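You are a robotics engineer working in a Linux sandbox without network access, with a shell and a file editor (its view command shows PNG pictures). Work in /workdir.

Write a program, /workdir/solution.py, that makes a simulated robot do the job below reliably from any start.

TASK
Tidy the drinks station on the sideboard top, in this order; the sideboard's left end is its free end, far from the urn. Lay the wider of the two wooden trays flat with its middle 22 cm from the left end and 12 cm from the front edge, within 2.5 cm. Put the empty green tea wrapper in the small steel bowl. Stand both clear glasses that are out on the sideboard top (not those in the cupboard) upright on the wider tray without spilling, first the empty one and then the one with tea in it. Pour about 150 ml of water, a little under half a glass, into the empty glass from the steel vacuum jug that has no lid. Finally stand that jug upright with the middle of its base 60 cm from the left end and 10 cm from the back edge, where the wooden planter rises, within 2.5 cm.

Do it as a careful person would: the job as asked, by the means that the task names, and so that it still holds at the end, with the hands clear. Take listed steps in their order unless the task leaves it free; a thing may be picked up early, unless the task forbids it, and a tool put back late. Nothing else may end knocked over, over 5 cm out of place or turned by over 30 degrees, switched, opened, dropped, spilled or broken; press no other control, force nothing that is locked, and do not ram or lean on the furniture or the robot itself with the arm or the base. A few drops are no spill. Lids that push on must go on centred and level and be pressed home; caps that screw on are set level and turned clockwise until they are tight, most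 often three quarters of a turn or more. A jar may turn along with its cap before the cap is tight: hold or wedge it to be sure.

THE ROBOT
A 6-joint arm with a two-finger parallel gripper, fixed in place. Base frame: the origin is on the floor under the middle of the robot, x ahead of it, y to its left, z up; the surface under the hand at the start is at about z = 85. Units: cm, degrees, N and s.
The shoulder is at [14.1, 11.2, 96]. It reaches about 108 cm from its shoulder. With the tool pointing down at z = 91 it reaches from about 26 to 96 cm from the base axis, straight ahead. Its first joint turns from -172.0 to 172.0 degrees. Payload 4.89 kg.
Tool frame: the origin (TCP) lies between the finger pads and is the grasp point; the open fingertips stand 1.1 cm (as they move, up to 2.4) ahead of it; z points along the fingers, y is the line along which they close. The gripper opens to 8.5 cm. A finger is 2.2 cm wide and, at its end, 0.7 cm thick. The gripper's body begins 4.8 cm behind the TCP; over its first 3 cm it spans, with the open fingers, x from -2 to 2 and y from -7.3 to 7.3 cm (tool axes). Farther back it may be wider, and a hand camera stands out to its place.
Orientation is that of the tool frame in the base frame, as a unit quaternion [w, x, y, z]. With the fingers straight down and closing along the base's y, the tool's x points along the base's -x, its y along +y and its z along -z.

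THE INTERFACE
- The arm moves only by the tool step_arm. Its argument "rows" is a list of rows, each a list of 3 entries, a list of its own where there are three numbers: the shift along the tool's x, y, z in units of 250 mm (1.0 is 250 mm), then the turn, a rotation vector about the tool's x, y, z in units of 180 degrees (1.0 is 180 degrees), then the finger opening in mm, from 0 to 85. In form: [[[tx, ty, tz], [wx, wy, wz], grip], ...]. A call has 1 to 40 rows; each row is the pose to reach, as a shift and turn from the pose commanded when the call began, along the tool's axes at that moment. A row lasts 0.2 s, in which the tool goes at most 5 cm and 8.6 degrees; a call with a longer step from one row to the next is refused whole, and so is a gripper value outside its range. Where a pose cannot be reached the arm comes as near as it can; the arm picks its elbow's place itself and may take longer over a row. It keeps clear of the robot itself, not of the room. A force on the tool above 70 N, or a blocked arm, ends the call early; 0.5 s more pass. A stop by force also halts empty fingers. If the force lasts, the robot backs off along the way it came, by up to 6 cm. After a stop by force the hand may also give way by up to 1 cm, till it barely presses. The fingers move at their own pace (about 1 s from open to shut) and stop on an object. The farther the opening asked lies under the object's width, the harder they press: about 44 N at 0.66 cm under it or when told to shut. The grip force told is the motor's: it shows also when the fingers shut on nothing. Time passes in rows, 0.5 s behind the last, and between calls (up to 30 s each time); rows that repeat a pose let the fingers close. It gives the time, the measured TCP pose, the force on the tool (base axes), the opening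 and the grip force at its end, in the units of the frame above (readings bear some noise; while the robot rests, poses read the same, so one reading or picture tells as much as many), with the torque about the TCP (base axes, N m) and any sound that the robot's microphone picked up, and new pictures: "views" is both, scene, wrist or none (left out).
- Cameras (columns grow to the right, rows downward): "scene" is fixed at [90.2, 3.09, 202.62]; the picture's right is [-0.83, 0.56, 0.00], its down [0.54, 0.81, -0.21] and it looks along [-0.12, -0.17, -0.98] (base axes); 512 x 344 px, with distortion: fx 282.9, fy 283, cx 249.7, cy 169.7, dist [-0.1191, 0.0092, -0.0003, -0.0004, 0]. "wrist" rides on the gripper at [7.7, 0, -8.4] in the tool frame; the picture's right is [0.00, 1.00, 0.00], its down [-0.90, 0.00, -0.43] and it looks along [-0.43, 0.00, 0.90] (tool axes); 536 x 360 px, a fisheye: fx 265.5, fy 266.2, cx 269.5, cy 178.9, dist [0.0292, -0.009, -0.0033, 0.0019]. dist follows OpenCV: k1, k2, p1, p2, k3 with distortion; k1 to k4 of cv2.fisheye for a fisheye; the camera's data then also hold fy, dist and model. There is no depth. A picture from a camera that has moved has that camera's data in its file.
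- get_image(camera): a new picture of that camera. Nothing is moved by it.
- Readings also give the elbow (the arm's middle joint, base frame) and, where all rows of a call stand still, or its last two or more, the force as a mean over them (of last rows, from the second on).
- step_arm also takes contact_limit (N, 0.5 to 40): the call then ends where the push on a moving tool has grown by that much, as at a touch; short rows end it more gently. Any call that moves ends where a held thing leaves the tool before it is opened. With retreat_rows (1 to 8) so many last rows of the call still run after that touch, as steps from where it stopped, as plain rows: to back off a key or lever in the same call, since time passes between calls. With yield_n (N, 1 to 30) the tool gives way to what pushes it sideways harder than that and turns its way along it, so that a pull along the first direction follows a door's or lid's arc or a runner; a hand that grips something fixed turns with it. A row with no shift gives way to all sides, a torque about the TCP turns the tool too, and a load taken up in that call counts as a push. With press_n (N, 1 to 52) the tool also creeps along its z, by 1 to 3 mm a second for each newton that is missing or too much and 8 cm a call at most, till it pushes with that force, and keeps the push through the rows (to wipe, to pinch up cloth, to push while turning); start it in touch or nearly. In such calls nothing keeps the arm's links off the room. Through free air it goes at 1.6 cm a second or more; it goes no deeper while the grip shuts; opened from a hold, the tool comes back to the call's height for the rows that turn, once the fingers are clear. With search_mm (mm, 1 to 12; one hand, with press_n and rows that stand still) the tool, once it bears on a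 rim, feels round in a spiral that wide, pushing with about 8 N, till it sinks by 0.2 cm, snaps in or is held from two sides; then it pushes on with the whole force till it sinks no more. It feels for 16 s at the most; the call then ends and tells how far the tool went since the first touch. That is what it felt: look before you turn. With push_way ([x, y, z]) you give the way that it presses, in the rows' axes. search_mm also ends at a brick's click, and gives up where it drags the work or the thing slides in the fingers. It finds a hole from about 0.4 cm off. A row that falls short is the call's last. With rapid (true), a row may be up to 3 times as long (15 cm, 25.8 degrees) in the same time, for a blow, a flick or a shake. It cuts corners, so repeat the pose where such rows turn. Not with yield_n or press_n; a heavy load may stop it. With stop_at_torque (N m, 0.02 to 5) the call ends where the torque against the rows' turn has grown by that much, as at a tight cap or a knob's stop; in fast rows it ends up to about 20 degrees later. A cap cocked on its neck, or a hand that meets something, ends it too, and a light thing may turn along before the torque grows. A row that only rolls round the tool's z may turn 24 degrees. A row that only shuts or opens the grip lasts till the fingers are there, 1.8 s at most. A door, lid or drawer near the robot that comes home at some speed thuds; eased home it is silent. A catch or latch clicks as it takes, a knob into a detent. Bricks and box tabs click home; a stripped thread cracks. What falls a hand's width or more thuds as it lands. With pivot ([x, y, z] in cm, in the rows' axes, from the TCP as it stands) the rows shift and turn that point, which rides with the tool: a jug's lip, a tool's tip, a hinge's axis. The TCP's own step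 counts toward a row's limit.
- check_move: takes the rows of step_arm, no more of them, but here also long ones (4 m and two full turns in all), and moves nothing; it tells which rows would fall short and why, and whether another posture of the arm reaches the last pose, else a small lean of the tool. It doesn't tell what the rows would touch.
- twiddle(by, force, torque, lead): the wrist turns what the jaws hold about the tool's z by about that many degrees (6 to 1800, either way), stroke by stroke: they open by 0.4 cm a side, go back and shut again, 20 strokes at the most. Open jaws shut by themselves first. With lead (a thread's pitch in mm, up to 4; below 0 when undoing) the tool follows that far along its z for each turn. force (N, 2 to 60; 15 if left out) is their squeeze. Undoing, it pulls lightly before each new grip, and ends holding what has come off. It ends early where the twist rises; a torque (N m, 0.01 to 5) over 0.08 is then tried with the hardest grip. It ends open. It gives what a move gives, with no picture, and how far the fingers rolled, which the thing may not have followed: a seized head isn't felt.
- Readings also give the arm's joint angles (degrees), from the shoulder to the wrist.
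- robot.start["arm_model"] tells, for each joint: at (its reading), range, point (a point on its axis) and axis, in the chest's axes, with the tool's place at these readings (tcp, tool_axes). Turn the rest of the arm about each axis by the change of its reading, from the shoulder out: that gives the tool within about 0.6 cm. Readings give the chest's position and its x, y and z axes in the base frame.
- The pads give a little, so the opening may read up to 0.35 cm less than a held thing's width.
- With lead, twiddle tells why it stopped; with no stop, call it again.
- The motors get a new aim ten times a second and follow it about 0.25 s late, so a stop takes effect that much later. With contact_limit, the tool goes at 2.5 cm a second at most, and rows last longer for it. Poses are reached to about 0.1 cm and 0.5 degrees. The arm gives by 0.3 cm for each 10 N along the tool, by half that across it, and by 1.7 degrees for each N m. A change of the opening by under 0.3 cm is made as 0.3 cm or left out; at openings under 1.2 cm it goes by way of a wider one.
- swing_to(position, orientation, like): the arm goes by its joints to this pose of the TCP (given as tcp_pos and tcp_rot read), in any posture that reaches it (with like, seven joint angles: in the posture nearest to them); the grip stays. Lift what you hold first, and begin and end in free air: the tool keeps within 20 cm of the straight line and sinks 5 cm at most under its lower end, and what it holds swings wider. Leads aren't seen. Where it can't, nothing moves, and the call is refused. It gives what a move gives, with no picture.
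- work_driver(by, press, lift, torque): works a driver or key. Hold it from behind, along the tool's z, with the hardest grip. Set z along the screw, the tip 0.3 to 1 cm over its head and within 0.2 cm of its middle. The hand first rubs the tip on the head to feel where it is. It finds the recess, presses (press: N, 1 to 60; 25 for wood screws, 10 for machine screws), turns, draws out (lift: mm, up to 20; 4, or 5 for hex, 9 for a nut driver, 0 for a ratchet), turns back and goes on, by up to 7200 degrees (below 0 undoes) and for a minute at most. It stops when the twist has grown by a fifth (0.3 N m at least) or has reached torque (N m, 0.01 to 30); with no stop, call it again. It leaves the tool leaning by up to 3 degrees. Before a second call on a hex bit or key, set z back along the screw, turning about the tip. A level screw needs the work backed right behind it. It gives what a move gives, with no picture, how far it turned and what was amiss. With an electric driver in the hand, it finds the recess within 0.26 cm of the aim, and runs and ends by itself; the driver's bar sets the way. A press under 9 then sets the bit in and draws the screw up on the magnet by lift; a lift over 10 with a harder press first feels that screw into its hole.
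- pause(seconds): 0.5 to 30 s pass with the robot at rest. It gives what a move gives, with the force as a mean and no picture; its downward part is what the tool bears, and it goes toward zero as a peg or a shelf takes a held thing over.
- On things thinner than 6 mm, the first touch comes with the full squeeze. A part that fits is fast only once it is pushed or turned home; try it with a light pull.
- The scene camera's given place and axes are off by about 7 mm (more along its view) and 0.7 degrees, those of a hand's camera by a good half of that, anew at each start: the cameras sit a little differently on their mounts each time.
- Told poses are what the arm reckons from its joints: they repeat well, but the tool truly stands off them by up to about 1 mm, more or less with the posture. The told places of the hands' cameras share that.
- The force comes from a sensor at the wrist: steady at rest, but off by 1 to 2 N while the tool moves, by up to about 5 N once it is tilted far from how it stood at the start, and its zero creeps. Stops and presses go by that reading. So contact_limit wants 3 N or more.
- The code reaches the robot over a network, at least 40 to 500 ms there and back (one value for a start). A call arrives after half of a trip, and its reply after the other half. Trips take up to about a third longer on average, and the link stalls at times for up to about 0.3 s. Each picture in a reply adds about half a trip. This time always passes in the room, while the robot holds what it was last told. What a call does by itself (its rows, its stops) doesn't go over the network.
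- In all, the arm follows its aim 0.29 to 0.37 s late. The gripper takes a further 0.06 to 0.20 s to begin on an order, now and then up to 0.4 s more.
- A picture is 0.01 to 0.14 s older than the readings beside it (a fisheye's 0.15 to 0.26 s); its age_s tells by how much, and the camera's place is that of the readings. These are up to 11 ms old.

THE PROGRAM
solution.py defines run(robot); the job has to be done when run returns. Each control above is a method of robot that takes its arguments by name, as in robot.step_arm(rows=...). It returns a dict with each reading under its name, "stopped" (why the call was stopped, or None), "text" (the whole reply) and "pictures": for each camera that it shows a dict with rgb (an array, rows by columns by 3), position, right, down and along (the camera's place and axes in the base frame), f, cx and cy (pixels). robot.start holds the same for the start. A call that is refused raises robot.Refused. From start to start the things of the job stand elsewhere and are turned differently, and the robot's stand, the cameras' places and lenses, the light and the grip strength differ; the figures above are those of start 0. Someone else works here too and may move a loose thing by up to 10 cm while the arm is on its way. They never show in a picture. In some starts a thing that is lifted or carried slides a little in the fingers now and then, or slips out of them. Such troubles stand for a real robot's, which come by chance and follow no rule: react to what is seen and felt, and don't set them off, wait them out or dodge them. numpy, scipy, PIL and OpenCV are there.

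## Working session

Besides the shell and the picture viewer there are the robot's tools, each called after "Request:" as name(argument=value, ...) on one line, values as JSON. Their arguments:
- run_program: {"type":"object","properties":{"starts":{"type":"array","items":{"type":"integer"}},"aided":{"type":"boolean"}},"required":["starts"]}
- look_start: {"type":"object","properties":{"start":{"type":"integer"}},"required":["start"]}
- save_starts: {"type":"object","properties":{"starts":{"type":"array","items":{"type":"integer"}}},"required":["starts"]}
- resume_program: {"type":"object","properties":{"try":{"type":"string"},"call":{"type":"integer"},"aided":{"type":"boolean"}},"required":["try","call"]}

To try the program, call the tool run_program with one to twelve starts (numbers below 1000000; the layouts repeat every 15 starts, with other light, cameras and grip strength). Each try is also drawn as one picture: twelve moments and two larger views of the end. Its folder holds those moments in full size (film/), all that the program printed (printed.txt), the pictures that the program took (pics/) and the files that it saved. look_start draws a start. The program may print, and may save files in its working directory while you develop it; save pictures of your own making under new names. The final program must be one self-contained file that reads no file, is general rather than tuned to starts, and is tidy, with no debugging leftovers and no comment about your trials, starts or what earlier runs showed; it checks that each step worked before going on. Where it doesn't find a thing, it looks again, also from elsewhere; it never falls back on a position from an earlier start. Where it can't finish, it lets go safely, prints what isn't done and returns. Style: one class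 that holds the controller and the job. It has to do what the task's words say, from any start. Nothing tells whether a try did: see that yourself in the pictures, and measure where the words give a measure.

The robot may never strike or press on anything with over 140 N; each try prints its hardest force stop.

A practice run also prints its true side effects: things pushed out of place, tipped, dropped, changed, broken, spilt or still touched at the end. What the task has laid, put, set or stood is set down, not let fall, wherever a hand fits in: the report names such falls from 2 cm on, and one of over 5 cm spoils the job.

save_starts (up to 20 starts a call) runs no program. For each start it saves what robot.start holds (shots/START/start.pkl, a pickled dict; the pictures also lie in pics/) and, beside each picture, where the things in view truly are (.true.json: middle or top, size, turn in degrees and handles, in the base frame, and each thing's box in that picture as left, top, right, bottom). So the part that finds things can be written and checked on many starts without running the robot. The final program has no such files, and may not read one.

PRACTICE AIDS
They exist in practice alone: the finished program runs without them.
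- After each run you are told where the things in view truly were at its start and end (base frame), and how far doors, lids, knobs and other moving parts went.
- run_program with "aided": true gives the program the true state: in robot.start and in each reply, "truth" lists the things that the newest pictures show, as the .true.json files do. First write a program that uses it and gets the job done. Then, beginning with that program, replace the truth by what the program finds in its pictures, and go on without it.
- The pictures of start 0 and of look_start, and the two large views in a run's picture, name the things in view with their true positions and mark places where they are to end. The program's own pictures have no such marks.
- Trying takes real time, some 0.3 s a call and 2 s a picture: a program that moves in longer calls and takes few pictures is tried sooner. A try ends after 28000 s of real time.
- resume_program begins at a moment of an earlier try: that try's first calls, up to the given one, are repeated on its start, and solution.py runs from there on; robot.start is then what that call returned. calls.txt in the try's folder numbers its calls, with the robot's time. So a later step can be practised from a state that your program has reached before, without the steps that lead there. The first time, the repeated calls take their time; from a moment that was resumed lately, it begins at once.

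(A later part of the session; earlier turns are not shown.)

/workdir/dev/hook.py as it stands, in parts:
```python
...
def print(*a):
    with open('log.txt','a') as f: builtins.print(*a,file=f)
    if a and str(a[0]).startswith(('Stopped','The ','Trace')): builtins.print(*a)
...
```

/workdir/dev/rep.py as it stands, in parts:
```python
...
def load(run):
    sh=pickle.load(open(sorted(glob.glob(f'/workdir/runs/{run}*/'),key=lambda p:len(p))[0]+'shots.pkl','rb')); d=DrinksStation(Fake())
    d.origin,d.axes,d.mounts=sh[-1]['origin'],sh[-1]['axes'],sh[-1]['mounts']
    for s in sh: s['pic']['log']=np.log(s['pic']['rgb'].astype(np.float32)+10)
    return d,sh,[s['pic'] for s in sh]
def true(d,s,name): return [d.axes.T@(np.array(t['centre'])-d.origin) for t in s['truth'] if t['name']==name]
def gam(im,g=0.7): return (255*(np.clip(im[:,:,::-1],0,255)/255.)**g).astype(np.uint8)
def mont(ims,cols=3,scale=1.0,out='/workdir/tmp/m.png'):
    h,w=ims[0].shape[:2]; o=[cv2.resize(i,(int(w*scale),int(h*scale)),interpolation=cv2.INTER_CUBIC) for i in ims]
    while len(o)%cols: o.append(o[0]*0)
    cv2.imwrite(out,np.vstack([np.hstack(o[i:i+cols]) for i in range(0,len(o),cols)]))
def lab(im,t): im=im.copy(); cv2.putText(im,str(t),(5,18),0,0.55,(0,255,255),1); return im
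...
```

```bash
cd /workdir; sed -n 800,1170p dev/main.py
```

```text
                    continue
                blur = max(1.5, len(offsets) / np.median(np.linalg.norm(uv[:, -1] - uv[:, 0], axis=1)))
                colours = cv2.remap(picture['log'], uv, None, cv2.INTER_LINEAR, borderMode=cv2.BORDER_REPLICATE)
                slope = ndimage.gaussian_filter1d(colours, blur, axis=1, order=1) * blur
                tint = slope - slope.mean(2, keepdims=True)
                steel = np.hypot(0.5 * slope.mean(2), 1.5 * np.linalg.norm(tint, axis=2))
                edges.append((np.arcsinh(np.where(black[:, None], slope.mean(2), steel) / 0.08) * seen)[keep])
                rates.append(np.hstack([outward, np.radians(np.cross(points - pivot, outward))])[keep])
            if not edges:
                return base, ori, 0.0
            edges, rates = np.vstack(edges), np.vstack(rates)
            best, scatter = np.zeros(6), np.diag((width * spread) ** 2)
            for blur in (5, 4, 3, 2, 1, 1, 0.5):
                trials = best + self.random.standard_normal((4000, 6)) @ np.linalg.cholesky(scatter).T
                columns = np.clip(np.rint(75 + 25 * trials @ rates.T).astype(int), 0, 150)
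                softened = ndimage.gaussian_filter1d(ndimage.maximum_filter1d(edges, int(blur * width) + 1), blur * width / 2)
                match = softened[np.arange(len(edges)), columns].sum(1)
                top = trials[np.argsort(match - 1.5 * (((moved + trials) / spread) ** 2).sum(1))[-60:]]
                best, scatter = top.mean(0), 2 * np.cov(top.T) + np.diag((0.005 * spread) ** 2)
            turned = ori @ turn(best[3:], 1)
            base, ori, moved = base + ori @ (pivot + best[:3]) - turned @ pivot, turned, moved + best
        return base, ori, match.max() / len(edges)

    def see_jug(self, pictures, place, *headings):
        """Notes the standing jug's place and spout heading, refined from guesses, if the pictures bear one out."""
        fits = [self.fit_jug(pictures, place, turn(Z, heading), np.zeros(3), (1.0, 1.0, 0.01, 0.01, 0.01, 8))
                for heading in headings]
        base, ori, match = max(fits, key=lambda fit: fit[2])
        if match < 0.8:
            return False
        self.places['jug'], self.headings['jug'] = base * [1, 1, 0], np.degrees(np.arctan2(ori[1, 0], ori[0, 0]))
        return True

    def see_mouths(self, picture):
        """How much each place on the top looks like that of an open jug: a grey mouth in a black collar."""
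        cells = grid((6, 73, -112, 0), 0.0, 1)
        image = ndimage.gaussian_filter(picture['log'], (0.6, 0.6, 0))

        def sample(offsets):
            uv, seen = self.pixels(picture, cells[:, :, None] + offsets)
            colours = cv2.remap(image, uv.reshape(len(uv), -1, 2), None, cv2.INTER_LINEAR).reshape(*seen.shape, 3)
            return colours.max(-1), np.ptp(colours, axis=-1), seen

        ring = circle(24)
        sight = self.eye(picture)[0] - cells - JUG_HEIGHT * Z
        facing = (sight @ ring.T > 0.03 * sight[..., 2:])[..., None]
        edge = np.where(facing, ring * jug_radius(JUG_COLLAR) + JUG_COLLAR * Z, ring * JUG_RADII[-1] + JUG_HEIGHT * Z)
        inner, outer = (sample(edge + side * ring)[0] for side in (-0.6, 0.6))
        light, colour, seen = sample(np.vstack([radius * ring for radius in (1.2, 2.5, 3.5)]) + JUG_HEIGHT * Z)
        usual = np.median(light[seen])
        grey = np.clip((0.55 - colour) / 0.2, 0, 1) * np.clip((usual + 0.35 - light) / 0.2, 0, 1) * seen
        collar = np.clip(2 * (usual - inner), 0, 1) * np.tanh((outer - inner) / 0.3)
        return grey.mean(-1) * collar.mean(-1) * (apart(cells, self.pos) > 14), cells

    def handle_guesses(self, pictures, place):
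        """The spout headings with which the handle of a jug standing there would lie on the darkest streaks,
        and the one that it was left with."""
        headings = np.arange(-180, 180, 3)
        light = np.array([self.colours(pictures, place + JUG_HANDLE @ turn(Z, h).T).mean() for h in headings])
        dips = np.flatnonzero(light == ndimage.minimum_filter1d(light, 15, mode='wrap'))
        return [*headings[dips[light[dips].argsort()[:4]]], self.headings.get('jug', 0)]

    def find_jug(self):
        """Finds the jug without a lid by its mouth from above, then takes its measure from the side."""
        self.fingers(85)
        belief = 1.0
        for y in (-35, -70, -15, -50):
            self.rise(25)
            self.move([14, y, 32], hand())
            above = self.picture('scene')
            score, cells = self.see_mouths(above)
            if score.max() < 0.3:
                continue
            place = np.r_[cells[0, 0, :2] + self.summit(score * belief), 0]
            belief = belief * np.where(apart(cells, place) < 5, 0.5, 1)
            pictures = [above] + [self.look(min(place[0] - back, 45), place[1] - aside, 35, heading, lean)
                                  for back, aside, heading, lean in ((29, 2, 5, 35), (25, 17, 35, 38))]
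            for _ in range(2):
                if not self.see_jug(pictures, place, *self.handle_guesses(pictures, place)):
                    break
                place = self.places['jug']
            else:
                if np.max(score * (apart(cells, place) < 2)) > 0.3:
                    return
        raise RuntimeError('the jug without a lid is not found')

    @staticmethod
    def jug_hold(base, ori):
        """The hand's pose on the jug's handle, one finger inside the loop, coming from the side and above."""
        tool = ori @ turn(Y, -6) @ hand(90, 50)
        return base + ori @ JUG_GRASP - 0.4 * tool[:, 2], tool

    def weigh(self, seconds):
        """The mean upward force on the tool over a rest."""
        self.state = self.robot.pause(seconds=seconds)
        return self.state['mean force'][2]

    def take_jug(self):
        """Takes the jug by its handle, lifts it a little and weighs it."""
        for _ in range(5):
            self.find_jug()
            self.fingers(36)
            for back in (17, 9):
                expected = self.places['jug']
                pos, ori = self.jug_hold(expected, turn(Z, self.headings['jug']))
                if back > 10:
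                    self.move(pos - back * ori[:, 2] + 6 * Z, ori)
                if (self.feel(pos - back * ori[:, 2], limit=5, step=0.6)
                        or not self.see_jug([self.picture(), self.picture('scene')], expected, self.headings['jug'])
                        or apart(self.places['jug'], expected) > 1.2):
                    break
            else:
                base, upright = self.places['jug'], turn(Z, self.headings['jug'])
                pos, ori = self.jug_hold(base, upright)
                self.move(pos - 8 * ori[:, 2], ori)
                if not self.feel(pos, limit=6, step=0.6):
                    self.unloaded = self.weigh(0.5)
                    if 0.9 < self.fingers(0) < 2.6:
                        self.holding = 'jug'
                        self.jug_in_hand = (base - self.pos) @ self.ori, self.ori.T @ upright
                        self.follow([(self.pos + 4.5 * Z, self.ori)], step=0.8)
                        self.jug_weight = self.unloaded - self.weigh(0.5)
                        if self.jug_weight > 4 and self.track_jug():
                            return
            self.release_jug()
        raise RuntimeError('the jug cannot be taken by its handle')

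    def jug_pose(self, pos=None, ori=None):
        """The held jug's base and axes, with the hand where it is or at another pose."""
        pos, ori = (self.pos, self.ori) if pos is None else (pos, ori)
        return pos + ori @ self.jug_in_hand[0], ori @ self.jug_in_hand[1]

    def track_jug(self):
        """Measures how the jug hangs in the fingers now, and tells whether it is still there."""
        if self.state['grip_width'] < 0.6:
            return False
        pictures = [self.picture(), self.picture('scene')]
        base, ori = self.jug_pose()
        guesses = [ori @ turn(Y, sag) for sag in (0, -7, 7)]
        fits = [self.fit_jug(pictures, base + (ori - guess) @ JUG_GRASP, guess, JUG_GRASP, (0.15, 0.3, 0.4, 2.5, 3.5, 4))
                for guess in guesses]
        base, ori, match = max(fits, key=lambda fit: fit[2])
        if match > 0.7:
            self.jug_in_hand = (base - self.pos) @ self.ori, self.ori.T @ ori
        return True

    def bears_jug(self):
        return self.holding == 'jug' and self.weigh(0.5) < self.unloaded - 3

    def hold_heading(self):
        """The heading of the spout that goes with the hand's."""
        return np.degrees(np.arctan2(-self.ori[0, 2], self.ori[1, 2]))

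    def carry_hold(self, base, heading, level=False):
        """The hand's pose that has the jug's base there: as the jug hangs, or leaned back to bring it upright."""
        ori = self.jug_hold(base, turn(Z, heading))[1]
        axis = ori @ self.jug_in_hand[1][:, 2]
        if level:
            ori = turn(np.cross(axis, Z), np.degrees(1)) @ ori
        else:
            base = base + JUG_RADII[0] * np.hypot(*axis[:2]) * Z
        return base - ori @ self.jug_in_hand[0], ori

    def bring_jug(self, goal, heading):
        """Carries the jug low to a place. If its weight leaves the hand on the way, it is taken anew."""
        for _ in range(5):
            if not self.holding:
                self.take_jug()
            path = self.route(self.jug_pose()[0], goal, 7.0, ignore=['jug']) + 0.7 * Z
            headings = np.interp(np.linspace(-0.1, 1.2, len(path)), [0, 1], [self.hold_heading(), heading])
            poses = [self.carry_hold(*pose) for pose in zip(path, headings)]
            if not self.follow(poses, step=1.0, spin=3, contact_limit=6) and self.bears_jug() and self.track_jug():
                return
            self.release_jug()
        raise RuntimeError('the jug does not stay in the fingers')

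    def release_jug(self):
        """Lowers the jug until the top bears it, opens the fingers and draws them out of the handle."""
        if self.bears_jug():
            base = self.jug_pose()[0]
            self.follow([self.carry_hold(base, self.hold_heading(), level=True)], step=1, spin=3, contact_limit=6)
            self.feel(self.pos - (base[2] + 1.5) * Z, limit=4, step=0.15)
        for _ in range(10):
            if not self.bears_jug():
                break
            self.send([(self.pos - 0.2 * Z, self.ori)])
        if self.holding:
            self.places['jug'], self.headings['jug'] = self.jug_pose()[0] * [1, 1, 0], self.hold_heading()
        self.fingers(36)
        self.holding = None
        self.move(self.pos - 12 * self.ori[:, 2], step=1.5)
        self.rise(34)
        self.move([min(self.pos[0], 42), min(self.pos[1], -12), 34])

    def stand_jug(self):
        """Stands the jug at its place before the planter and checks it there."""
        goal = np.array([self.find_back_edge() - JUG_FROM_BACK, -JUG_FROM_LEFT, 0])
        for _ in range(4):
            self.bring_jug(goal + [-3, 10, 0], -90)
            for offset in ([-3, 10, 3.2], [0, 0, 2.2], [0, 0, 1.4]):
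                pose = self.carry_hold(goal + offset, -90, level=True)
                if self.follow([pose], step=1.0, spin=3, contact_limit=6) or not self.track_jug():
                    break
            self.release_jug()
            self.find_jug()
            if apart(self.places['jug'], goal) < 1.6:
                return
        raise RuntimeError('the jug does not come to stand at its place')

    def find_back_edge(self):
        """Measures the top's depth: the planter's redder wood begins at the back edge."""
        self.rise(27)
        pictures = []
        for y in (-42, -55, -48):
            pictures.append(self.look(45, y, 27, 0, 22))
            depths, redness = self.profile(pictures, (58, 88, -62, -24), 0, np.array([1, -1, 0]))
            rise = np.nan_to_num(np.convolve(redness, np.repeat([1, -1], 6) / 6, 'valid'))
            if rise.max() > 0.06:
                return np.interp(self.summit(rise[None])[1] + 5.5, np.arange(len(depths)), depths)
        raise RuntimeError('the back edge is not in view')

    # ---------------------------------------------------------------- pouring

    def pour_water(self):
        """Pours a little less than is missing and looks at the level, until the glass holds enough."""
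        self.check_glass('empty glass')
        water, doubted = 0.0, None
        for _ in range(6):
            self.bring_jug(JUG_STOP, POUR_HEADING)
            way = self.tipping_way()
            if not self.follow(way, step=1.0, spin=3, contact_limit=7) and self.track_jug():
                if self.still_there('empty glass', self.picture('scene'), doubted):
                    self.dose(0.88 * (POUR_ML - water))
                    self.tip_jug(50)
                else:
                    doubted = self.places['empty glass']
            nearest = np.argmin([np.linalg.norm(pos - self.pos) for pos, _ in way])
            self.follow(way[nearest::-1], step=2.4, spin=4)
            self.track_jug()
            self.bring_jug(JUG_REST, -40)
            self.release_jug()
            self.check_glass('empty glass')
            water = self.see_water()
            if water > POUR_ML - POUR_SLACK:
                print(f'The glass holds about {water:.0f} ml of water.')
                return
        raise RuntimeError('the glass does not get its water')

    def pour_hold(self, lip, tilt):
        """The hand's pose that has the jug's lip over a point, as low as the tray and the glasses allow."""
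        ori = self.jug_hold(lip, turn(Z, POUR_HEADING) @ turn(Y, tilt))[1]
        base, axes = self.jug_pose(np.zeros(3), ori)
        pos = (lip - base - axes @ JUG_LIP) * [1, 1, 0]
        levels = np.linspace(0, JUG_HEIGHT, 31)
        rings = [circle(24) * jug_radius(level) + level * Z for level in levels]
        skin = pos + base + np.vstack(rings + [JUG_LIP]) @ axes.T
        ground = np.full(len(skin), TRAY_HEIGHT)
        for name in ('empty glass', 'tea glass'):
            ground[apart(skin, self.places[name]) < GLASS_RIM + 1.2] = GLASS_HEIGHT + TRAY_FLOOR
        return pos + ((ground - skin[:, 2]).max() + 1.5) * Z, ori

    def tipping_way(self):
        """The hand's poses that tip the jug over its stop, and then swing its lip toward the glass."""
        base, ori = self.jug_pose()
        lip, ahead = base + ori @ JUG_LIP, toward(POUR_HEADING)
        lips = [lip, lip + 9 * ahead, self.places['empty glass'] - 8 * ahead]
        tilts = [0, 20, 45]
        return [self.pour_hold(np.array([np.interp(tilt, tilts, column) for column in np.transpose(lips)]), tilt)
                for tilt in np.linspace(0, 45, 10)]

    def tip_jug(self, tilt):
        """Tilts the jug with its lip a little short of the glass's middle, and tells whether it got there."""
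        lip = self.places['empty glass'] - 2 * toward(POUR_HEADING)
        change = Rotation.from_matrix(self.pour_hold(lip, tilt)[1] @ self.ori.T).as_rotvec(degrees=True)
        ahead = change @ toward(POUR_HEADING + 90)
        tilts = np.linspace(tilt - ahead, tilt, int(abs(ahead) / 8) + 2)[1:]
        return not self.follow([self.pour_hold(lip, between) for between in tilts], step=2.4, spin=4)

    def gauge(self):
        """The time, and the held jug's lightness in ml: by the force, and by the torque at the wrist sensor."""
        force = self.weigh(1.0)
        lever = WRIST_SENSOR * self.axes @ self.ori[:, 2]
        torque = (self.state['ft_torque'] + np.cross(lever, self.state['ft_force'])) @ self.axes @ toward(POUR_HEADING)
        return self.state['time'], ML_PER_NEWTON * force, ML_PER_NEWTON_METRE * torque

    def dose(self, amount):
        """Tips the jug step by step and counts the weight that it loses, until that many ml have run out.

        The force is fine within a rest, but its zero jumps with every move. So the flow during a move is
        taken from the rates before and after it, and a Kalman step corrects that by the coarser torque."""
        tilt = max(60, 102 - 2 * self.jug_weight)  # well short of where the water reaches the lip
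        if not (self.tip_jug(60) and self.track_jug()):
            return
        zeros = []  # what the torque would read with nothing poured
        poured, doubt, rate, moved = 0.0, 0.0, 0.0, None
        while tilt < 120 and self.tip_jug(tilt):
            readings, tracked = [self.gauge()], False
            while True:
                readings.append(self.gauge())
                times, forces, torques = np.array(readings).T
                loss = forces - forces[0]
                first, now = (max(0, np.polyfit(times[part], loss[part], 1)[0]) for part in (np.s_[:3], np.s_[-3:]))
                unseen = (times[0] - (moved or times[0])) * (0.43 * rate + 0.75 * first)
                zero = np.mean(torques - loss) - poured - unseen
                if not zeros or abs(zero - np.mean(zeros[-6:])) > 50:  # the jug has shifted in the fingers
                    zeros = [zero]
                variance = doubt + (5 + 0.4 * unseen) ** 2
                gain = variance / (variance + 12 ** 2)
                total = poured + unseen + gain * max(-25, zero - np.mean(zeros[-6:])) + loss[-1]
                self.note(tilt, total, now)  #DEV
                if total + 1.6 * now > amount and (poured or loss[-1] > 4):
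                    self.tip_jug(tilt - 10)
                    return
                if now < 5:
                    if tracked:
                        break
                    if not self.track_jug():
                        return
                    tracked = True
            moved = times[-1]
            if loss[-1] > 7 or total > 25:
                poured, doubt, rate = total, variance * (1 - gain), now
            else:
                poured, doubt, rate = 0.0, 0.0, 0.0
                zeros.append(torques.mean())
            tilt += np.clip((amount - poured) / 80, 0.5 if poured else 0.8, 1.5)

    def see_water(self):
        """The ml in the glass that was empty, by where the pale surface's far edge lies against the wood."""
        base = self.places['empty glass']
        self.rise(28)
        self.move([base[0] + 5, base[1] + 10, 28], hand())
        picture = self.look(base[0] + 5, base[1] + 19, 22, -90, 25)
        self.move([base[0] + 5, base[1] + 10, 28], hand())
        far = circle(60)[circle(60)[:, 1] < -0.5]
        levels = np.arange(0.5, 7.5, 0.1)
        arcs = [base + far * np.interp(level, GLASS_LEVELS, GLASS_RADII) + level * Z for level in levels]
        pale = [np.exp(self.colours([picture], arc).mean(0) @ [-1, 0, 1]) for arc in arcs]
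        edge = -ndimage.gaussian_filter1d(pale, 1.5, order=1)
        self.note_edge(edge)  #DEV
        if edge.max() < 0.025:
            return 0.0
        return np.interp(levels[0] + 0.1 * self.summit(edge[None])[1], GLASS_LEVELS, GLASS_ML)

    # ---------------------------------------------------------------- ending

    def check_station(self):
        """Looks whether all still holds, and puts right what it can."""
        for name in ('empty glass', 'tea glass'):
            self.check_glass(name)
        water = self.see_water()
        if abs(water - POUR_ML) > 1.5 * POUR_SLACK:
            raise RuntimeError(f'the glass holds about {water:.0f} ml of water, not {POUR_ML:.0f}')

    def let_go(self):
        """Sets down whatever is still held and takes the hand away."""
        if self.holding in ('empty glass', 'tea glass'):
            self.release_glass()
        elif self.holding == 'jug':
            self.release_jug()
        self.rise(30)
        self.fingers(85)


def run(robot):
    DrinksStation(robot).run()
```

```bash
cd /workdir; cat dev/hook.py; cat dev/exp2.py; cat dev/build.py; cat dev/rep.py; cat dev/sum.py
```

```text
import pickle, traceback, time
np.set_printoptions(precision=2, suppress=True, linewidth=170)
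class Dev(DrinksStation):
    shots=[]; step=''
    def tt(self): return '%6.1f'%self.state['time']
    def picture(self,camera='wrist'):
        r=self.robot.get_image(camera=camera); p=dict(r['pictures'][camera],camera=camera,grip=self.grip)
        self.truth=r.get('truth') or []
        self.shots.append(dict(pic=dict(p),truth=self.truth,origin=self.origin,axes=self.axes,mounts=self.mounts,pos=self.pos,ori=self.ori,t=self.state['time'],holding=self.holding,held=self.jug_in_hand))
        p['log']=np.log(np.asarray(p['rgb'],np.float32)+10); p['n']=len(self.shots)-1
        return p
    def true(self,name):
        n={'wide tray':'wide wooden tray','bowl':'steel bowl','wrapper':'empty tea wrapper','jug':'open vacuum jug'}.get(name,'glass' if 'glass' in name else name)
        return [(self.axes.T@(np.array(t['centre'])-self.origin),t) for s in self.shots[-6:] for t in s['truth'] if t['name']==n]
    def see(self,name,pictures,box):
        ok=super().see(name,pictures,box); T=self.true(name); e=''
        if ok and T:
            c,t=min(T,key=lambda c:apart(c[0],self.places[name])); e='err %.2f'%apart(c,self.places[name])+(' TILT %s'%t['tilt'] if t.get('tilt') else '')
        print(self.tt(),'see',name,pictures[0]['n'],len(pictures),self.places[name][:2] if ok else 'MISSED',round(self.headings.get(name,0)),e)
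        return ok
    def send(self,poses,grips=None,**o):
        s=super().send(poses,grips,**o)
        if s: print(self.tt(),'   stop',self.pos,'w',self.state['grip_width'],'F',self.state['ft_force'],s[:55])
        return s
    def calibrate(self,*a):
        ok=super().calibrate(*a); print('calib',ok,self.mounts); return ok
    def find_sideboard(self):
        super().find_sideboard(); T=[t for t in self.robot.start.get('truth',[]) if t['name']=='sideboard top']
        print('origin',self.origin,'slant %.2f'%np.degrees(self.axes[1,0]),self.origin[:2]-np.array(T[0]['top'][:2])-[-37.4,98.5] if T else '')
    def fingers(self,o):
        w=super().fingers(o)
        if o==0: print(self.tt(),'shut',w,self.state['grip_force'])
        return w
    ms=[]
    def fit_jug(self,pics,*a):
        r=super().fit_jug(pics,*a); self.ms.append(r[2]); return r
    def report(self,tag,b,o,m):
        T=self.true('jug'); e=''
        if T:
            c,tr=T[-1]; e='errC %s true tilt %s low %.1f'%(b+o@[-2.23,0,14.9]-c,tr['tilt'],c[2]-8.73*np.sin(np.radians(tr['tilt']))-14.9*np.cos(np.radians(tr['tilt'])))
        print(self.tt(),tag,len(self.shots)-1,b,'hd %.0f tilt %.1f m %.2f w %.2f'%(np.degrees(np.arctan2(-o[0,1],o[1,1])),np.degrees(np.arccos(min(1,o[2,2]))),m,self.state['grip_width']),e)
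    def take_jug(self):
        super().take_jug(); print(self.tt(),'WEIGHT %.2f'%self.jug_weight,self.state['grip_width'])
    def find_back_edge(self):
        d=super().find_back_edge(); print('depth %.2f'%d); return d
    def note(self,tilt,total,now):
        b,o=self.jug_pose(); print(self.tt(),'POUR hand %.1f jug %.1f total %.1f rate %.1f'%(tilt,np.degrees(np.arccos(min(1,o[2,2]))),total,now),'lip',b+o@JUG_LIP-self.places['empty glass']*[1,1,0])
    def weigh(self,s):
        r=super().weigh(s); st=self.state
        with open('weigh.txt','a') as f: builtins.print(st['time']-s/2,s,r,self.hand_tilt(),*st['ft_torque'],*st['ft_force'],*self.ori[:,2],st['grip_width'],file=f)
        if 'ound' in st['text'] or 'hear' in st['text']: print('TEXT',st['text'])
        return r
    def hand_tilt(self):
        tipped = turn(Z, -POUR_HEADING) @ self.ori @ self.jug_hold(np.zeros(3), np.eye(3))[1].T
        return np.degrees(np.arctan2(tipped[0, 2], tipped[2, 2]))
    def see_water(self):
        w=super().see_water(); print(self.tt(),'HEFT %.0f'%w); return w
    def track_jug(self):
        self.quiet=True; r=super().track_jug(); self.quiet=False
        if r: self.report('TRACK',*self.jug_pose(),max(self.ms[-3:]))
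        else: print(self.tt(),'TRACK LOST')
        return r
    def see_jug(self,p,place,*h):
        self.quiet=True; r=super().see_jug(p,place,*h); self.quiet=False
        if r: self.report('SEEJUG',self.places['jug'],turn(Z,self.headings['jug']),max(self.ms[-len(h):]))
        else: print(self.tt(),'SEEJUG MISSED',max(self.ms[-len(h):]))
        return r
    def note_lime(self,a): print(self.tt(),'LIME',np.array(a),len(self.shots)-1)
    def note_edge(self,e): print(self.tt(),'EDGE %.3f'%e.max(),len(self.shots)-1)
    def still_there(self,name,p,doubted):
        r=super().still_there(name,p,doubted)
        if not r: print(self.tt(),'NOT THERE',name,p['n'])
        return r
import builtins
def print(*a):
    with open('log.txt','a') as f: builtins.print(*a,file=f)
    if a and str(a[0]).startswith(('Stopped','The ','Trace')): builtins.print(*a)
def run(robot):
    d=Dev(robot)
    try: d.run()
    except Exception: print(traceback.format_exc())
    print('end',d.tt())
    pickle.dump(d.shots,open('shots.pkl','wb'))

def run(robot):
    global PINCHES
    d=Dev(robot); k=int(np.asarray(robot.start['pictures']['scene']['rgb']).sum())%2; PINCHES=[(0,)*4,(2.5,)*4][k]; print('PINCH',PINCHES[0])
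    try:
        d.find_sideboard(); d.lay_tray(); d.put_wrapper_away(); d.let_go()
    except Exception: print(traceback.format_exc())
    print('end',d.tt()); pickle.dump(d.shots,open('shots.pkl','wb'))
import os,sys
def source(dev=False):
    s=open('/workdir/dev/main.py').read()
    return s if dev else ''.join(l for l in s.splitlines(True) if '#DEV' not in l)
if __name__=='__main__':
    s=source(len(sys.argv)>1)
    for h in sys.argv[1:]: s+=open(f'/workdir/dev/{h}.py').read()
    open('/workdir/solution.py','w').write(s); compile(s,'solution.py','exec')
import pickle,glob,sys,numpy as np,cv2,time
np.set_printoptions(precision=2, suppress=True, linewidth=170)
exec(open('/workdir/dev/build.py').read().split('if __name__')[0]); exec(source())
class Fake: start={}; Refused=KeyError
def load(run):
    sh=pickle.load(open(sorted(glob.glob(f'/workdir/runs/{run}*/'),key=lambda p:len(p))[0]+'shots.pkl','rb')); d=DrinksStation(Fake())
    d.origin,d.axes,d.mounts=sh[-1]['origin'],sh[-1]['axes'],sh[-1]['mounts']
    for s in sh: s['pic']['log']=np.log(s['pic']['rgb'].astype(np.float32)+10)
    return d,sh,[s['pic'] for s in sh]
def true(d,s,name): return [d.axes.T@(np.array(t['centre'])-d.origin) for t in s['truth'] if t['name']==name]
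def gam(im,g=0.7): return (255*(np.clip(im[:,:,::-1],0,255)/255.)**g).astype(np.uint8)
def mont(ims,cols=3,scale=1.0,out='/workdir/tmp/m.png'):
    h,w=ims[0].shape[:2]; o=[cv2.resize(i,(int(w*scale),int(h*scale)),interpolation=cv2.INTER_CUBIC) for i in ims]
    while len(o)%cols: o.append(o[0]*0)
    cv2.imwrite(out,np.vstack([np.hstack(o[i:i+cols]) for i in range(0,len(o),cols)]))
def lab(im,t): im=im.copy(); cv2.putText(im,str(t),(5,18),0,0.55,(0,255,255),1); return im
if __name__=='__main__':
    d,sh,P=load(sys.argv[1]); mont([lab(gam(P[int(i)]['rgb']),i) for i in sys.argv[2].split(',')],int(sys.argv[3]) if len(sys.argv)>3 else 3,float(sys.argv[4]) if len(sys.argv)>4 else 1)
"""short digest of dev logs"""
import sys,glob,re,numpy as np
for run in sys.argv[1:]:
  for f in sorted(glob.glob(f'/workdir/runs/{run}*/log.txt')):
    L=open(f).read().splitlines(); print('==',f.split('/')[-2],L[-1])
    pour=[]; last=''; low=[]; tray=0
    for l in L:
        m=re.search(r'POUR hand (\S+) jug (\S+) total (\S+) rate (\S+)',l)
        if m: last='%s/%.0f:%.0f+%.0f/s'%(m[1],float(m[2]),float(m[3]),float(m[4])); continue
        if 'HEFT' in l: pour.append(last+' => '+l.split()[-1]); last=''; continue
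        if 'WEIGHT' in l: pour.append('W'+l.split()[2]); continue
        if 'EDGE' in l: continue
        if l.startswith('The glass holds'): continue
        if ('TRACK' in l or 'SEEJUG' in l) and ' m ' in l:
            m=re.search(r'errC \[(.*?)\]',l); mm=float(re.search(r' m (\S+)',l)[1]); t=float(re.search(r'tilt (\S+)',l)[1])
            e=np.abs(np.array(m[1].split(),float)).max() if m else 0
            if m and 'TRACK' in l and t<30: low.append(l.split()[-1])
            if e>1.0 or mm<0.9: print(l[:140])
            continue
        if re.search(r'see.*err 0\.[0-6]',l) and 'TILT' not in l or 'narrow' in l and 'MISSED' not in l: continue
        if ' see ' in l and 'err' not in l and 'MISSED' not in l: continue
        if l.startswith(('calib True','depth 74','depth 73','origin','end','The drinks')): continue
        if 'stop [' in l and 'the force on the tool changed' in l and not re.search(r' w [12]\.',l): continue
        if 'left the tool' in l and ' w 8.' in l: continue
        if re.search(r'shut (0\.[4-7]|1\.[3-6])',l): continue
        print(l[:105])
    print('  ',' | '.join(pour),'low',' '.join(low))
```

```bash
cd /workdir; ls runs/024_start30 runs/024_start30/film; tail -12 runs/024_start30/calls.txt | cut -c1-250; cat runs/024_start30/printed.txt | tail; tail -22 runs/024_start30/log.txt | cut -c1-220; tail -8 runs/024_start39/calls.txt | cut -c1-250; tail -8 runs/024_start15/calls.txt | cut -c1-250
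```

```text
runs/024_start30:
calls.txt
film
film.png
log.txt
pics
printed.txt
shots.pkl
solution.py

runs/024_start30/film:
00_0s.png
01_7s.png
02_26s.png
03_27s.png
04_41s.png
05_52s.png
06_65s.png
07_76s.png
08_89s.png
09_94s.png
10_107s.png
11_113s.png
41 91.0 s step_arm
42 91.4 s get_image
43 93.8 s step_arm
44 94.2 s get_image
45 97.3 s step_arm
46 97.7 s get_image
47 99.5 s step_arm
48 103.4 s step_arm
49 107.4 s step_arm
50 109.0 s step_arm
51 111.5 s step_arm
52 113.3 s step_arm
  File "solution.py", line 683, in hover_over_bowl
    return self.hover('bowl', lambda: (self.places['bowl'] + 5 * X + 15 * Z, hand()))
           ~~~~~~~~~~^^^^^^^^^^^^^^^^^^^^^^^^^^^^^^^^^^^^^^^^^^^^^^^^^^^^^^^^^^^^^^^^
  File "solution.py", line 557, in hover
    self.move(*pose_over())
    ~~~~~~~~~^^^^^^^^^^^^^^
  File "solution.py", line 230, in move
    raise RuntimeError(f'the hand did not get through ({stopped})')
RuntimeError: the hand did not get through (stopped in row 5: the force on the tool passed its limit at 77 N (the readings are from after the stop); the commanded pose is now the measured one)

 103.4    stop [ 12.32 -85.74   1.87] w 8.51 F [0.6, 0.3, 1.2] stopped in row 13: the force on the tool changed by as 
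 113.3    stop [ 12.87 -83.39  12.69] w 0.17 F [-0.4, 1.1, 1.0] stopped in row 5: the force on the tool passed its limi
Traceback (most recent call last):
  File "solution.py", line 1256, in run
    d.find_sideboard(); d.lay_tray(); d.put_wrapper_away(); d.let_go()
                                      ~~~~~~~~~~~~~~~~~~^^
  File "solution.py", line 675, in put_wrapper_away
    self.drop_in_bowl()
    ~~~~~~~~~~~~~~~~~^^
  File "solution.py", line 697, in drop_in_bowl
    bowl = self.hover_over_bowl()
  File "solution.py", line 683, in hover_over_bowl
    return self.hover('bowl', lambda: (self.places['bowl'] + 5 * X + 15 * Z, hand()))
           ~~~~~~~~~~^^^^^^^^^^^^^^^^^^^^^^^^^^^^^^^^^^^^^^^^^^^^^^^^^^^^^^^^^^^^^^^^
  File "solution.py", line 557, in hover
    self.move(*pose_over())
    ~~~~~~~~~^^^^^^^^^^^^^^
  File "solution.py", line 230, in move
    raise RuntimeError(f'the hand did not get through ({stopped})')
RuntimeError: the hand did not get through (stopped in row 5: the force on the tool passed its limit at 77 N (the readings are from after the stop); the commanded pose is now the measured one)

end  113.3
54 106.8 s get_image
55 108.4 s step_arm
56 110.0 s step_arm
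57 111.6 s step_arm
58 112.7 s step_arm
59 114.0 s step_arm
60 114.2 s get_image
61 115.8 s step_arm
77 159.8 s get_image
78 161.2 s step_arm
79 161.6 s get_image
80 163.6 s step_arm
81 167.4 s step_arm
82 171.9 s step_arm
83 173.5 s step_arm
84 175.9 s step_arm
```

```bash
cd /workdir; cat > tmp/v.py <<'E'
exec(open('dev/rep.py').read().split("if __name__=='__main__':\n    d,")[0])
ims=[]
for run,ids in (('024_start30',(18,-1)),('024_start15',(18,19,29)),('024_start39',(18,19,-1)),('024_start28',(21,31,32,43))):
    d,sh,P=load(run)
    for i in ids: ims.append(lab(gam(P[i]['rgb']),f'{run} {i} t={sh[i]["t"]:.0f}'))
ims=[cv2.resize(i,(536,360)) for i in ims]
mont(ims,4,0.8)
E
python tmp/v.py
```

```text
(no output)
```

View /workdir/tmp/m.png

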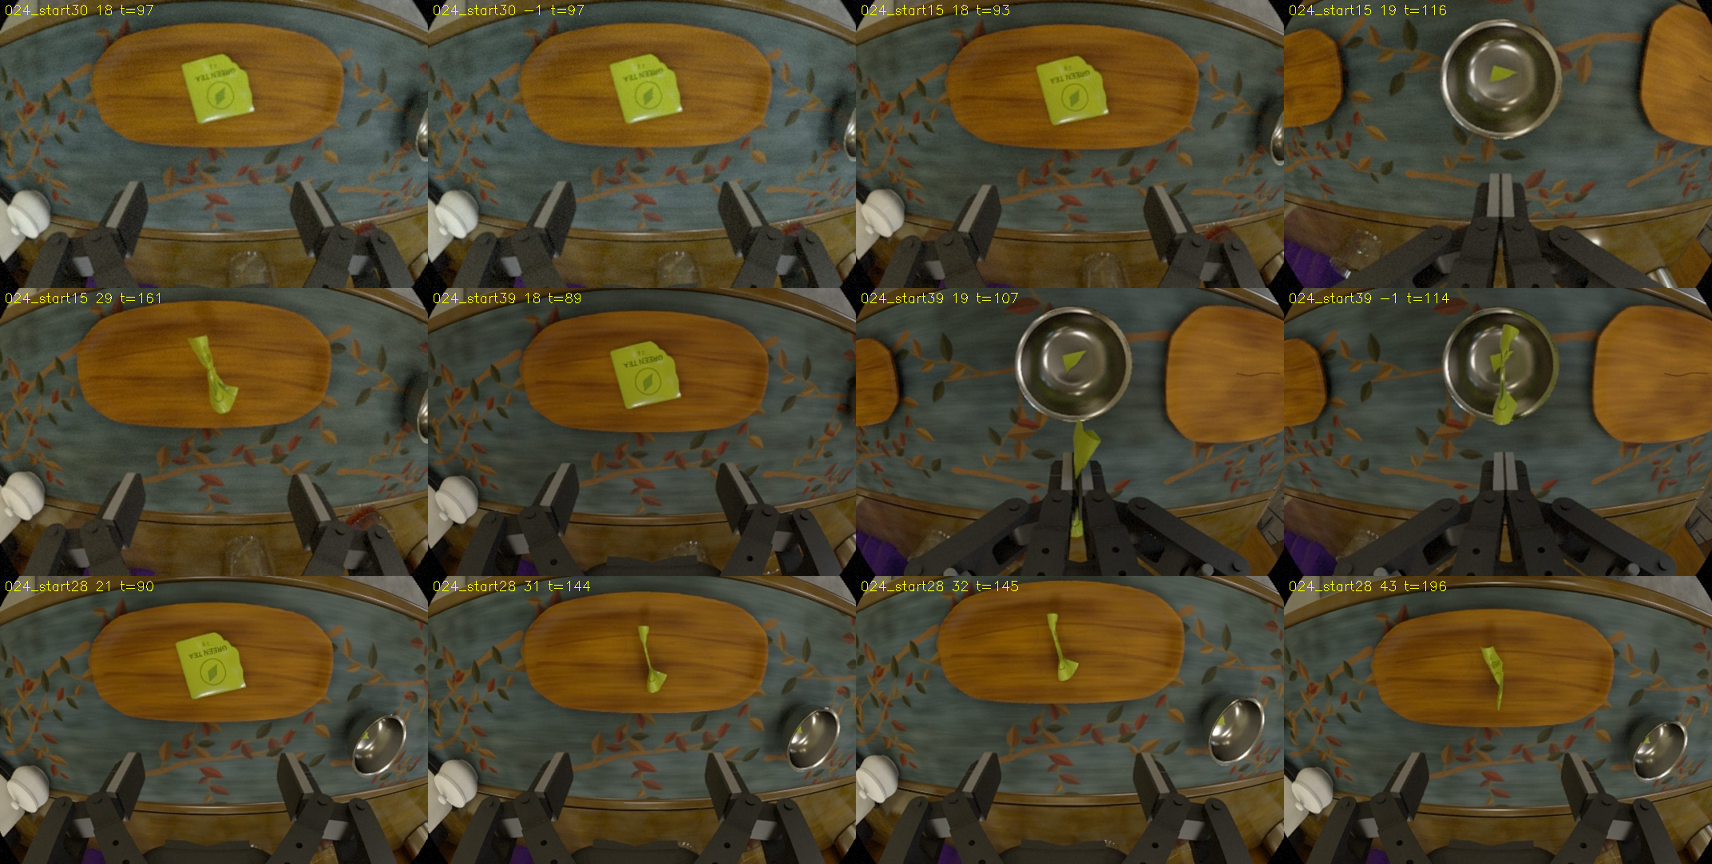

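```bash
cd /workdir; grep -v '^ *File\|^    [a-z~]' runs/024_start39/log.txt | tail -14 | cut -c1-200; python - <<'E'
import json,glob
t=json.load(open(sorted(glob.glob('/workdir/shots/0/*scene*.true.json')+glob.glob('/workdir/shots/0/pics/*scene*.true.json'))[0]))
for x in (t if isinstance(t,list) else t.get('things',t)):
    if 'wrap' in str(x) or 'bowl' in str(x): print(x)
E
python - <<'E'
exec(open('/workdir/dev/rep.py').read().split("if __name__=='__main__':\n    d,")[0])
for run in ('024_start14','024_start29','024_start33','024_start34','024_start35','024_start38','024_start39'):
    d,sh,P=load(run)
    for s in (sh[-1],):
        for t in s['truth']:
            if 'wrap' in t['name'] or 'corner' in t['name'] or 'torn' in t['name']: print(run,{k:v for k,v in t.items() if k!='box'})
E
```

```text
  81.8 see bowl 15 1 [ 12.5 -47.4] 0 err 0.13
  85.7 LIME [2.19 0.62] 17
  89.1 see wrapper 18 1 [ 12.31 -85.76] 14 err 0.40
  94.6    stop [ 12.3  -85.73   1.81] w 8.5 F [1.0, -0.7, 1.3] stopped in row 13: the force on the tool changed by as 
 100.8 shut 0.17 30.0
 106.6 see bowl 19 1 [ 12.49 -47.36] 0 err 0.17
 110.0    stop [ 12.56 -47.36   9.14] w 0.17 F [-0.9, 0.3, 2.1] stopped in row 4: the force on the tool changed by as m
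 111.6    stop [ 12.46 -47.41  14.04] w 0.0 F [0.2, -0.3, 0.5] stopped in row 2: the held thing left the tool; the com
 114.0 see bowl 20 1 [ 12.5  -47.42] 0 err 0.11
Traceback (most recent call last):
RuntimeError: the hand did not get through (the pose is out of reach)

end  115.8
{'name': 'empty tea wrapper', 'centre': [48.7, -55.3, 86.1], 'corners': [[53.3, -57.4, 86.0], [51.6, -50.9, 86.2], [45.7, -54.0, 86.1], [46.4, -59.1, 86.0]], 'top_z': 86.8, 'own_corners': [[45.7, -54.0, 86.1], [46.4, -59.1, 86.0], [53.3, -57.4, 86.0], [51.6, -50.9, 86.2]], 'lies_open': 1.0, 'box': [244, 63, 261, 80]}
{'name': 'steel bowl', 'centre': [51.5, -22.2, 87.6], 'size': [10.6, 10.3, 5.2], 'yaw': -49.0, 'tilt': 0, 'foot_top_z': [85.0, 90.2], 'box': [281, 115, 306, 140]}
{'name': 'torn wrapper scrap', 'centre': [51.5, -22.1, 85.5], 'corners': [[51.2, -20.3, 85.5], [51.2, -20.3, 85.5], [50.5, -22.9, 85.6], [52.5, -23.5, 85.4]], 'top_z': 85.6, 'own_corners': [[50.5, -22.9, 85.6], [52.5, -23.5, 85.4], [52.0, -22.2, 85.5], [51.2, -20.3, 85.5]], 'lies_open': 1.0}
024_start14 {'name': 'empty tea wrapper', 'centre': [49.5, -12.8, 87.0], 'corners': [[52.5, -11.8, 86.7], [47.9, -11.8, 87.7], [46.7, -13.6, 85.7], [51.7, -14.6, 86.3]], 'top_z': 88.7, 'own_corners': [[47.3, -12.7, 87.3], [46.7, -13.6, 85.7], [50.6, -14.8, 85.4], [51.3, -11.3, 87.1]], 'lies_open': 0.25}
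024_start14 {'name': 'torn wrapper scrap', 'centre': [49.4, -12.7, 85.4], 'corners': [[50.2, -11.1, 85.4], [50.2, -11.1, 85.4], [48.1, -12.8, 85.5], [49.5, -14.5, 85.4]], 'top_z': 85.5, 'own_corners': [[48.1, -12.8, 85.5], [49.5, -14.5, 85.4], [49.8, -13.1, 85.5], [50.2, -11.1, 85.4]], 'lies_open': 1.0}
024_start29 {'name': 'empty tea wrapper', 'centre': [49.1, -12.1, 87.1], 'corners': [[53.1, -12.9, 86.0], [52.6, -10.4, 87.4], [46.0, -11.5, 88.0], [46.0, -13.5, 86.0]], 'top_z': 88.5, 'own_corners': [[46.7, -12.3, 86.1], [46.0, -13.5, 86.0], [53.1, -12.9, 86.0], [51.5, -10.0, 85.7]], 'lies_open': 0.4}
024_start29 {'name': 'torn wrapper scrap', 'centre': [49.4, -12.8, 85.4], 'corners': [[50.0, -11.1, 85.4], [50.0, -11.1, 85.4], [48.1, -13.0, 85.4], [49.6, -14.5, 85.4]], 'top_z': 85.5, 'own_corners': [[48.1, -13.0, 85.4], [49.6, -14.5, 85.4], [49.8, -13.1, 85.5], [50.0, -11.1, 85.4]], 'lies_open': 1.0}
024_start33 {'name': 'empty tea wrapper', 'centre': [46.1, -21.6, 87.0], 'corners': [[50.0, -21.2, 87.8], [43.7, -20.1, 88.0], [42.9, -22.2, 85.7], [49.8, -23.4, 85.9]], 'top_z': 88.5, 'own_corners': [[43.5, -21.5, 87.1], [42.9, -22.2, 85.7], [49.8, -23.4, 85.9], [47.6, -20.4, 86.0]], 'lies_open': 0.41}
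024_start33 {'name': 'torn wrapper scrap', 'centre': [46.5, -21.9, 85.5], 'corners': [[47.9, -23.0, 85.5], [46.6, -20.7, 85.6], [44.8, -21.7, 85.4], [47.9, -23.0, 85.5]], 'top_z': 85.6, 'own_corners': [[46.6, -20.7, 85.6], [44.8, -21.7, 85.4], [46.0, -22.3, 85.5], [47.9, -23.0, 85.5]], 'lies_open': 1.0}
024_start34 {'name': 'empty tea wrapper', 'centre': [50.9, -17.1, 86.4], 'corners': [[53.3, -18.1, 87.1], [52.9, -15.2, 86.6], [48.5, -16.2, 85.7], [48.6, -19.5, 86.2]], 'top_z': 88.8, 'own_corners': [[49.0, -17.1, 85.7], [48.6, -19.5, 86.2], [52.2, -18.4, 88.8], [51.9, -16.5, 85.4]], 'lies_open': 0.49}
024_start34 {'name': 'torn wrapper scrap', 'centre': [50.9, -18.7, 85.5], 'corners': [[52.5, -18.1, 85.4], [49.1, -18.4, 85.5], [49.1, -18.4, 85.5], [51.4, -19.9, 85.6]], 'top_z': 85.6, 'own_corners': [[51.4, -19.9, 85.6], [52.5, -18.1, 85.4], [51.1, -18.2, 85.5], [49.1, -18.4, 85.5]], 'lies_open': 1.0}
024_start35 {'name': 'empty tea wrapper', 'centre': [54.0, -5.6, 87.1], 'corners': [[57.8, -5.9, 87.3], [57.2, -3.6, 87.1], [50.9, -5.4, 87.7], [50.8, -6.4, 85.8]], 'top_z': 88.7, 'own_corners': [[51.6, -5.4, 86.2], [50.8, -6.4, 85.8], [57.9, -5.8, 85.8], [56.6, -3.2, 87.0]], 'lies_open': 0.31}
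024_start35 {'name': 'torn wrapper scrap', 'centre': [54.2, -5.5, 85.5], 'corners': [[55.5, -5.7, 85.6], [54.5, -3.8, 85.4], [53.2, -7.0, 85.7], [53.2, -7.0, 85.7]], 'top_z': 85.7, 'own_corners': [[55.5, -5.7, 85.6], [54.5, -3.8, 85.4], [53.9, -5.1, 85.4], [53.2, -7.0, 85.7]], 'lies_open': 1.0}
024_start38 {'name': 'empty tea wrapper', 'centre': [66.1, -38.5, 86.7], 'corners': [[69.5, -37.7, 86.5], [63.9, -37.2, 87.2], [63.7, -40.0, 86.5], [68.2, -41.2, 87.2]], 'top_z': 88.2, 'own_corners': [[64.2, -38.1, 85.9], [63.7, -40.0, 86.5], [68.2, -41.2, 87.2], [67.9, -37.0, 85.4]], 'lies_open': 0.41}
024_start38 {'name': 'torn wrapper scrap', 'centre': [66.4, -39.4, 85.4], 'corners': [[67.8, -38.4, 85.4], [64.7, -39.8, 85.4], [64.7, -39.8, 85.4], [67.3, -40.4, 85.5]], 'top_z': 85.5, 'own_corners': [[67.3, -40.4, 85.5], [67.8, -38.4, 85.4], [66.5, -38.9, 85.5], [64.7, -39.8, 85.4]], 'lies_open': 1.0}
024_start39 {'name': 'empty tea wrapper', 'centre': [43.9, -11.6, 93.4], 'corners': [[47.2, -10.4, 91.9], [41.2, -10.6, 94.1], [40.6, -11.6, 92.1], [47.6, -12.5, 91.9]], 'top_z': 94.9, 'own_corners': [[41.5, -11.4, 92.7], [40.6, -11.6, 92.1], [47.6, -12.5, 91.9], [47.2, -10.4, 91.9]], 'lies_open': 0.25}
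024_start39 {'name': 'torn wrapper scrap', 'centre': [44.2, -11.8, 85.5], 'corners': [[45.7, -12.5, 85.4], [43.1, -10.3, 85.5], [43.1, -10.3, 85.5], [43.7, -12.9, 85.6]], 'top_z': 85.6, 'own_corners': [[43.7, -12.9, 85.6], [45.7, -12.5, 85.4], [44.7, -11.6, 85.5], [43.1, -10.3, 85.5]], 'lies_open': 1.0}
```

```bash
cd /workdir; cat > tmp/v.py <<'E'
exec(open('dev/rep.py').read().split("if __name__=='__main__':\n    d,")[0])
ims=[]
for run in ('024_start14','024_start29','024_start33','024_start34','024_start35','024_start38'):
    d,sh,P=load(run)
    for i in (-4,-2): ims.append(lab(gam(P[i]['rgb']),f'{run} {i} t={sh[i]["t"]:.0f}'))
ims=[cv2.resize(i,(536,360)) for i in ims]
mont(ims,4,0.8)
E
python tmp/v.py
```

```text
(no output)
```

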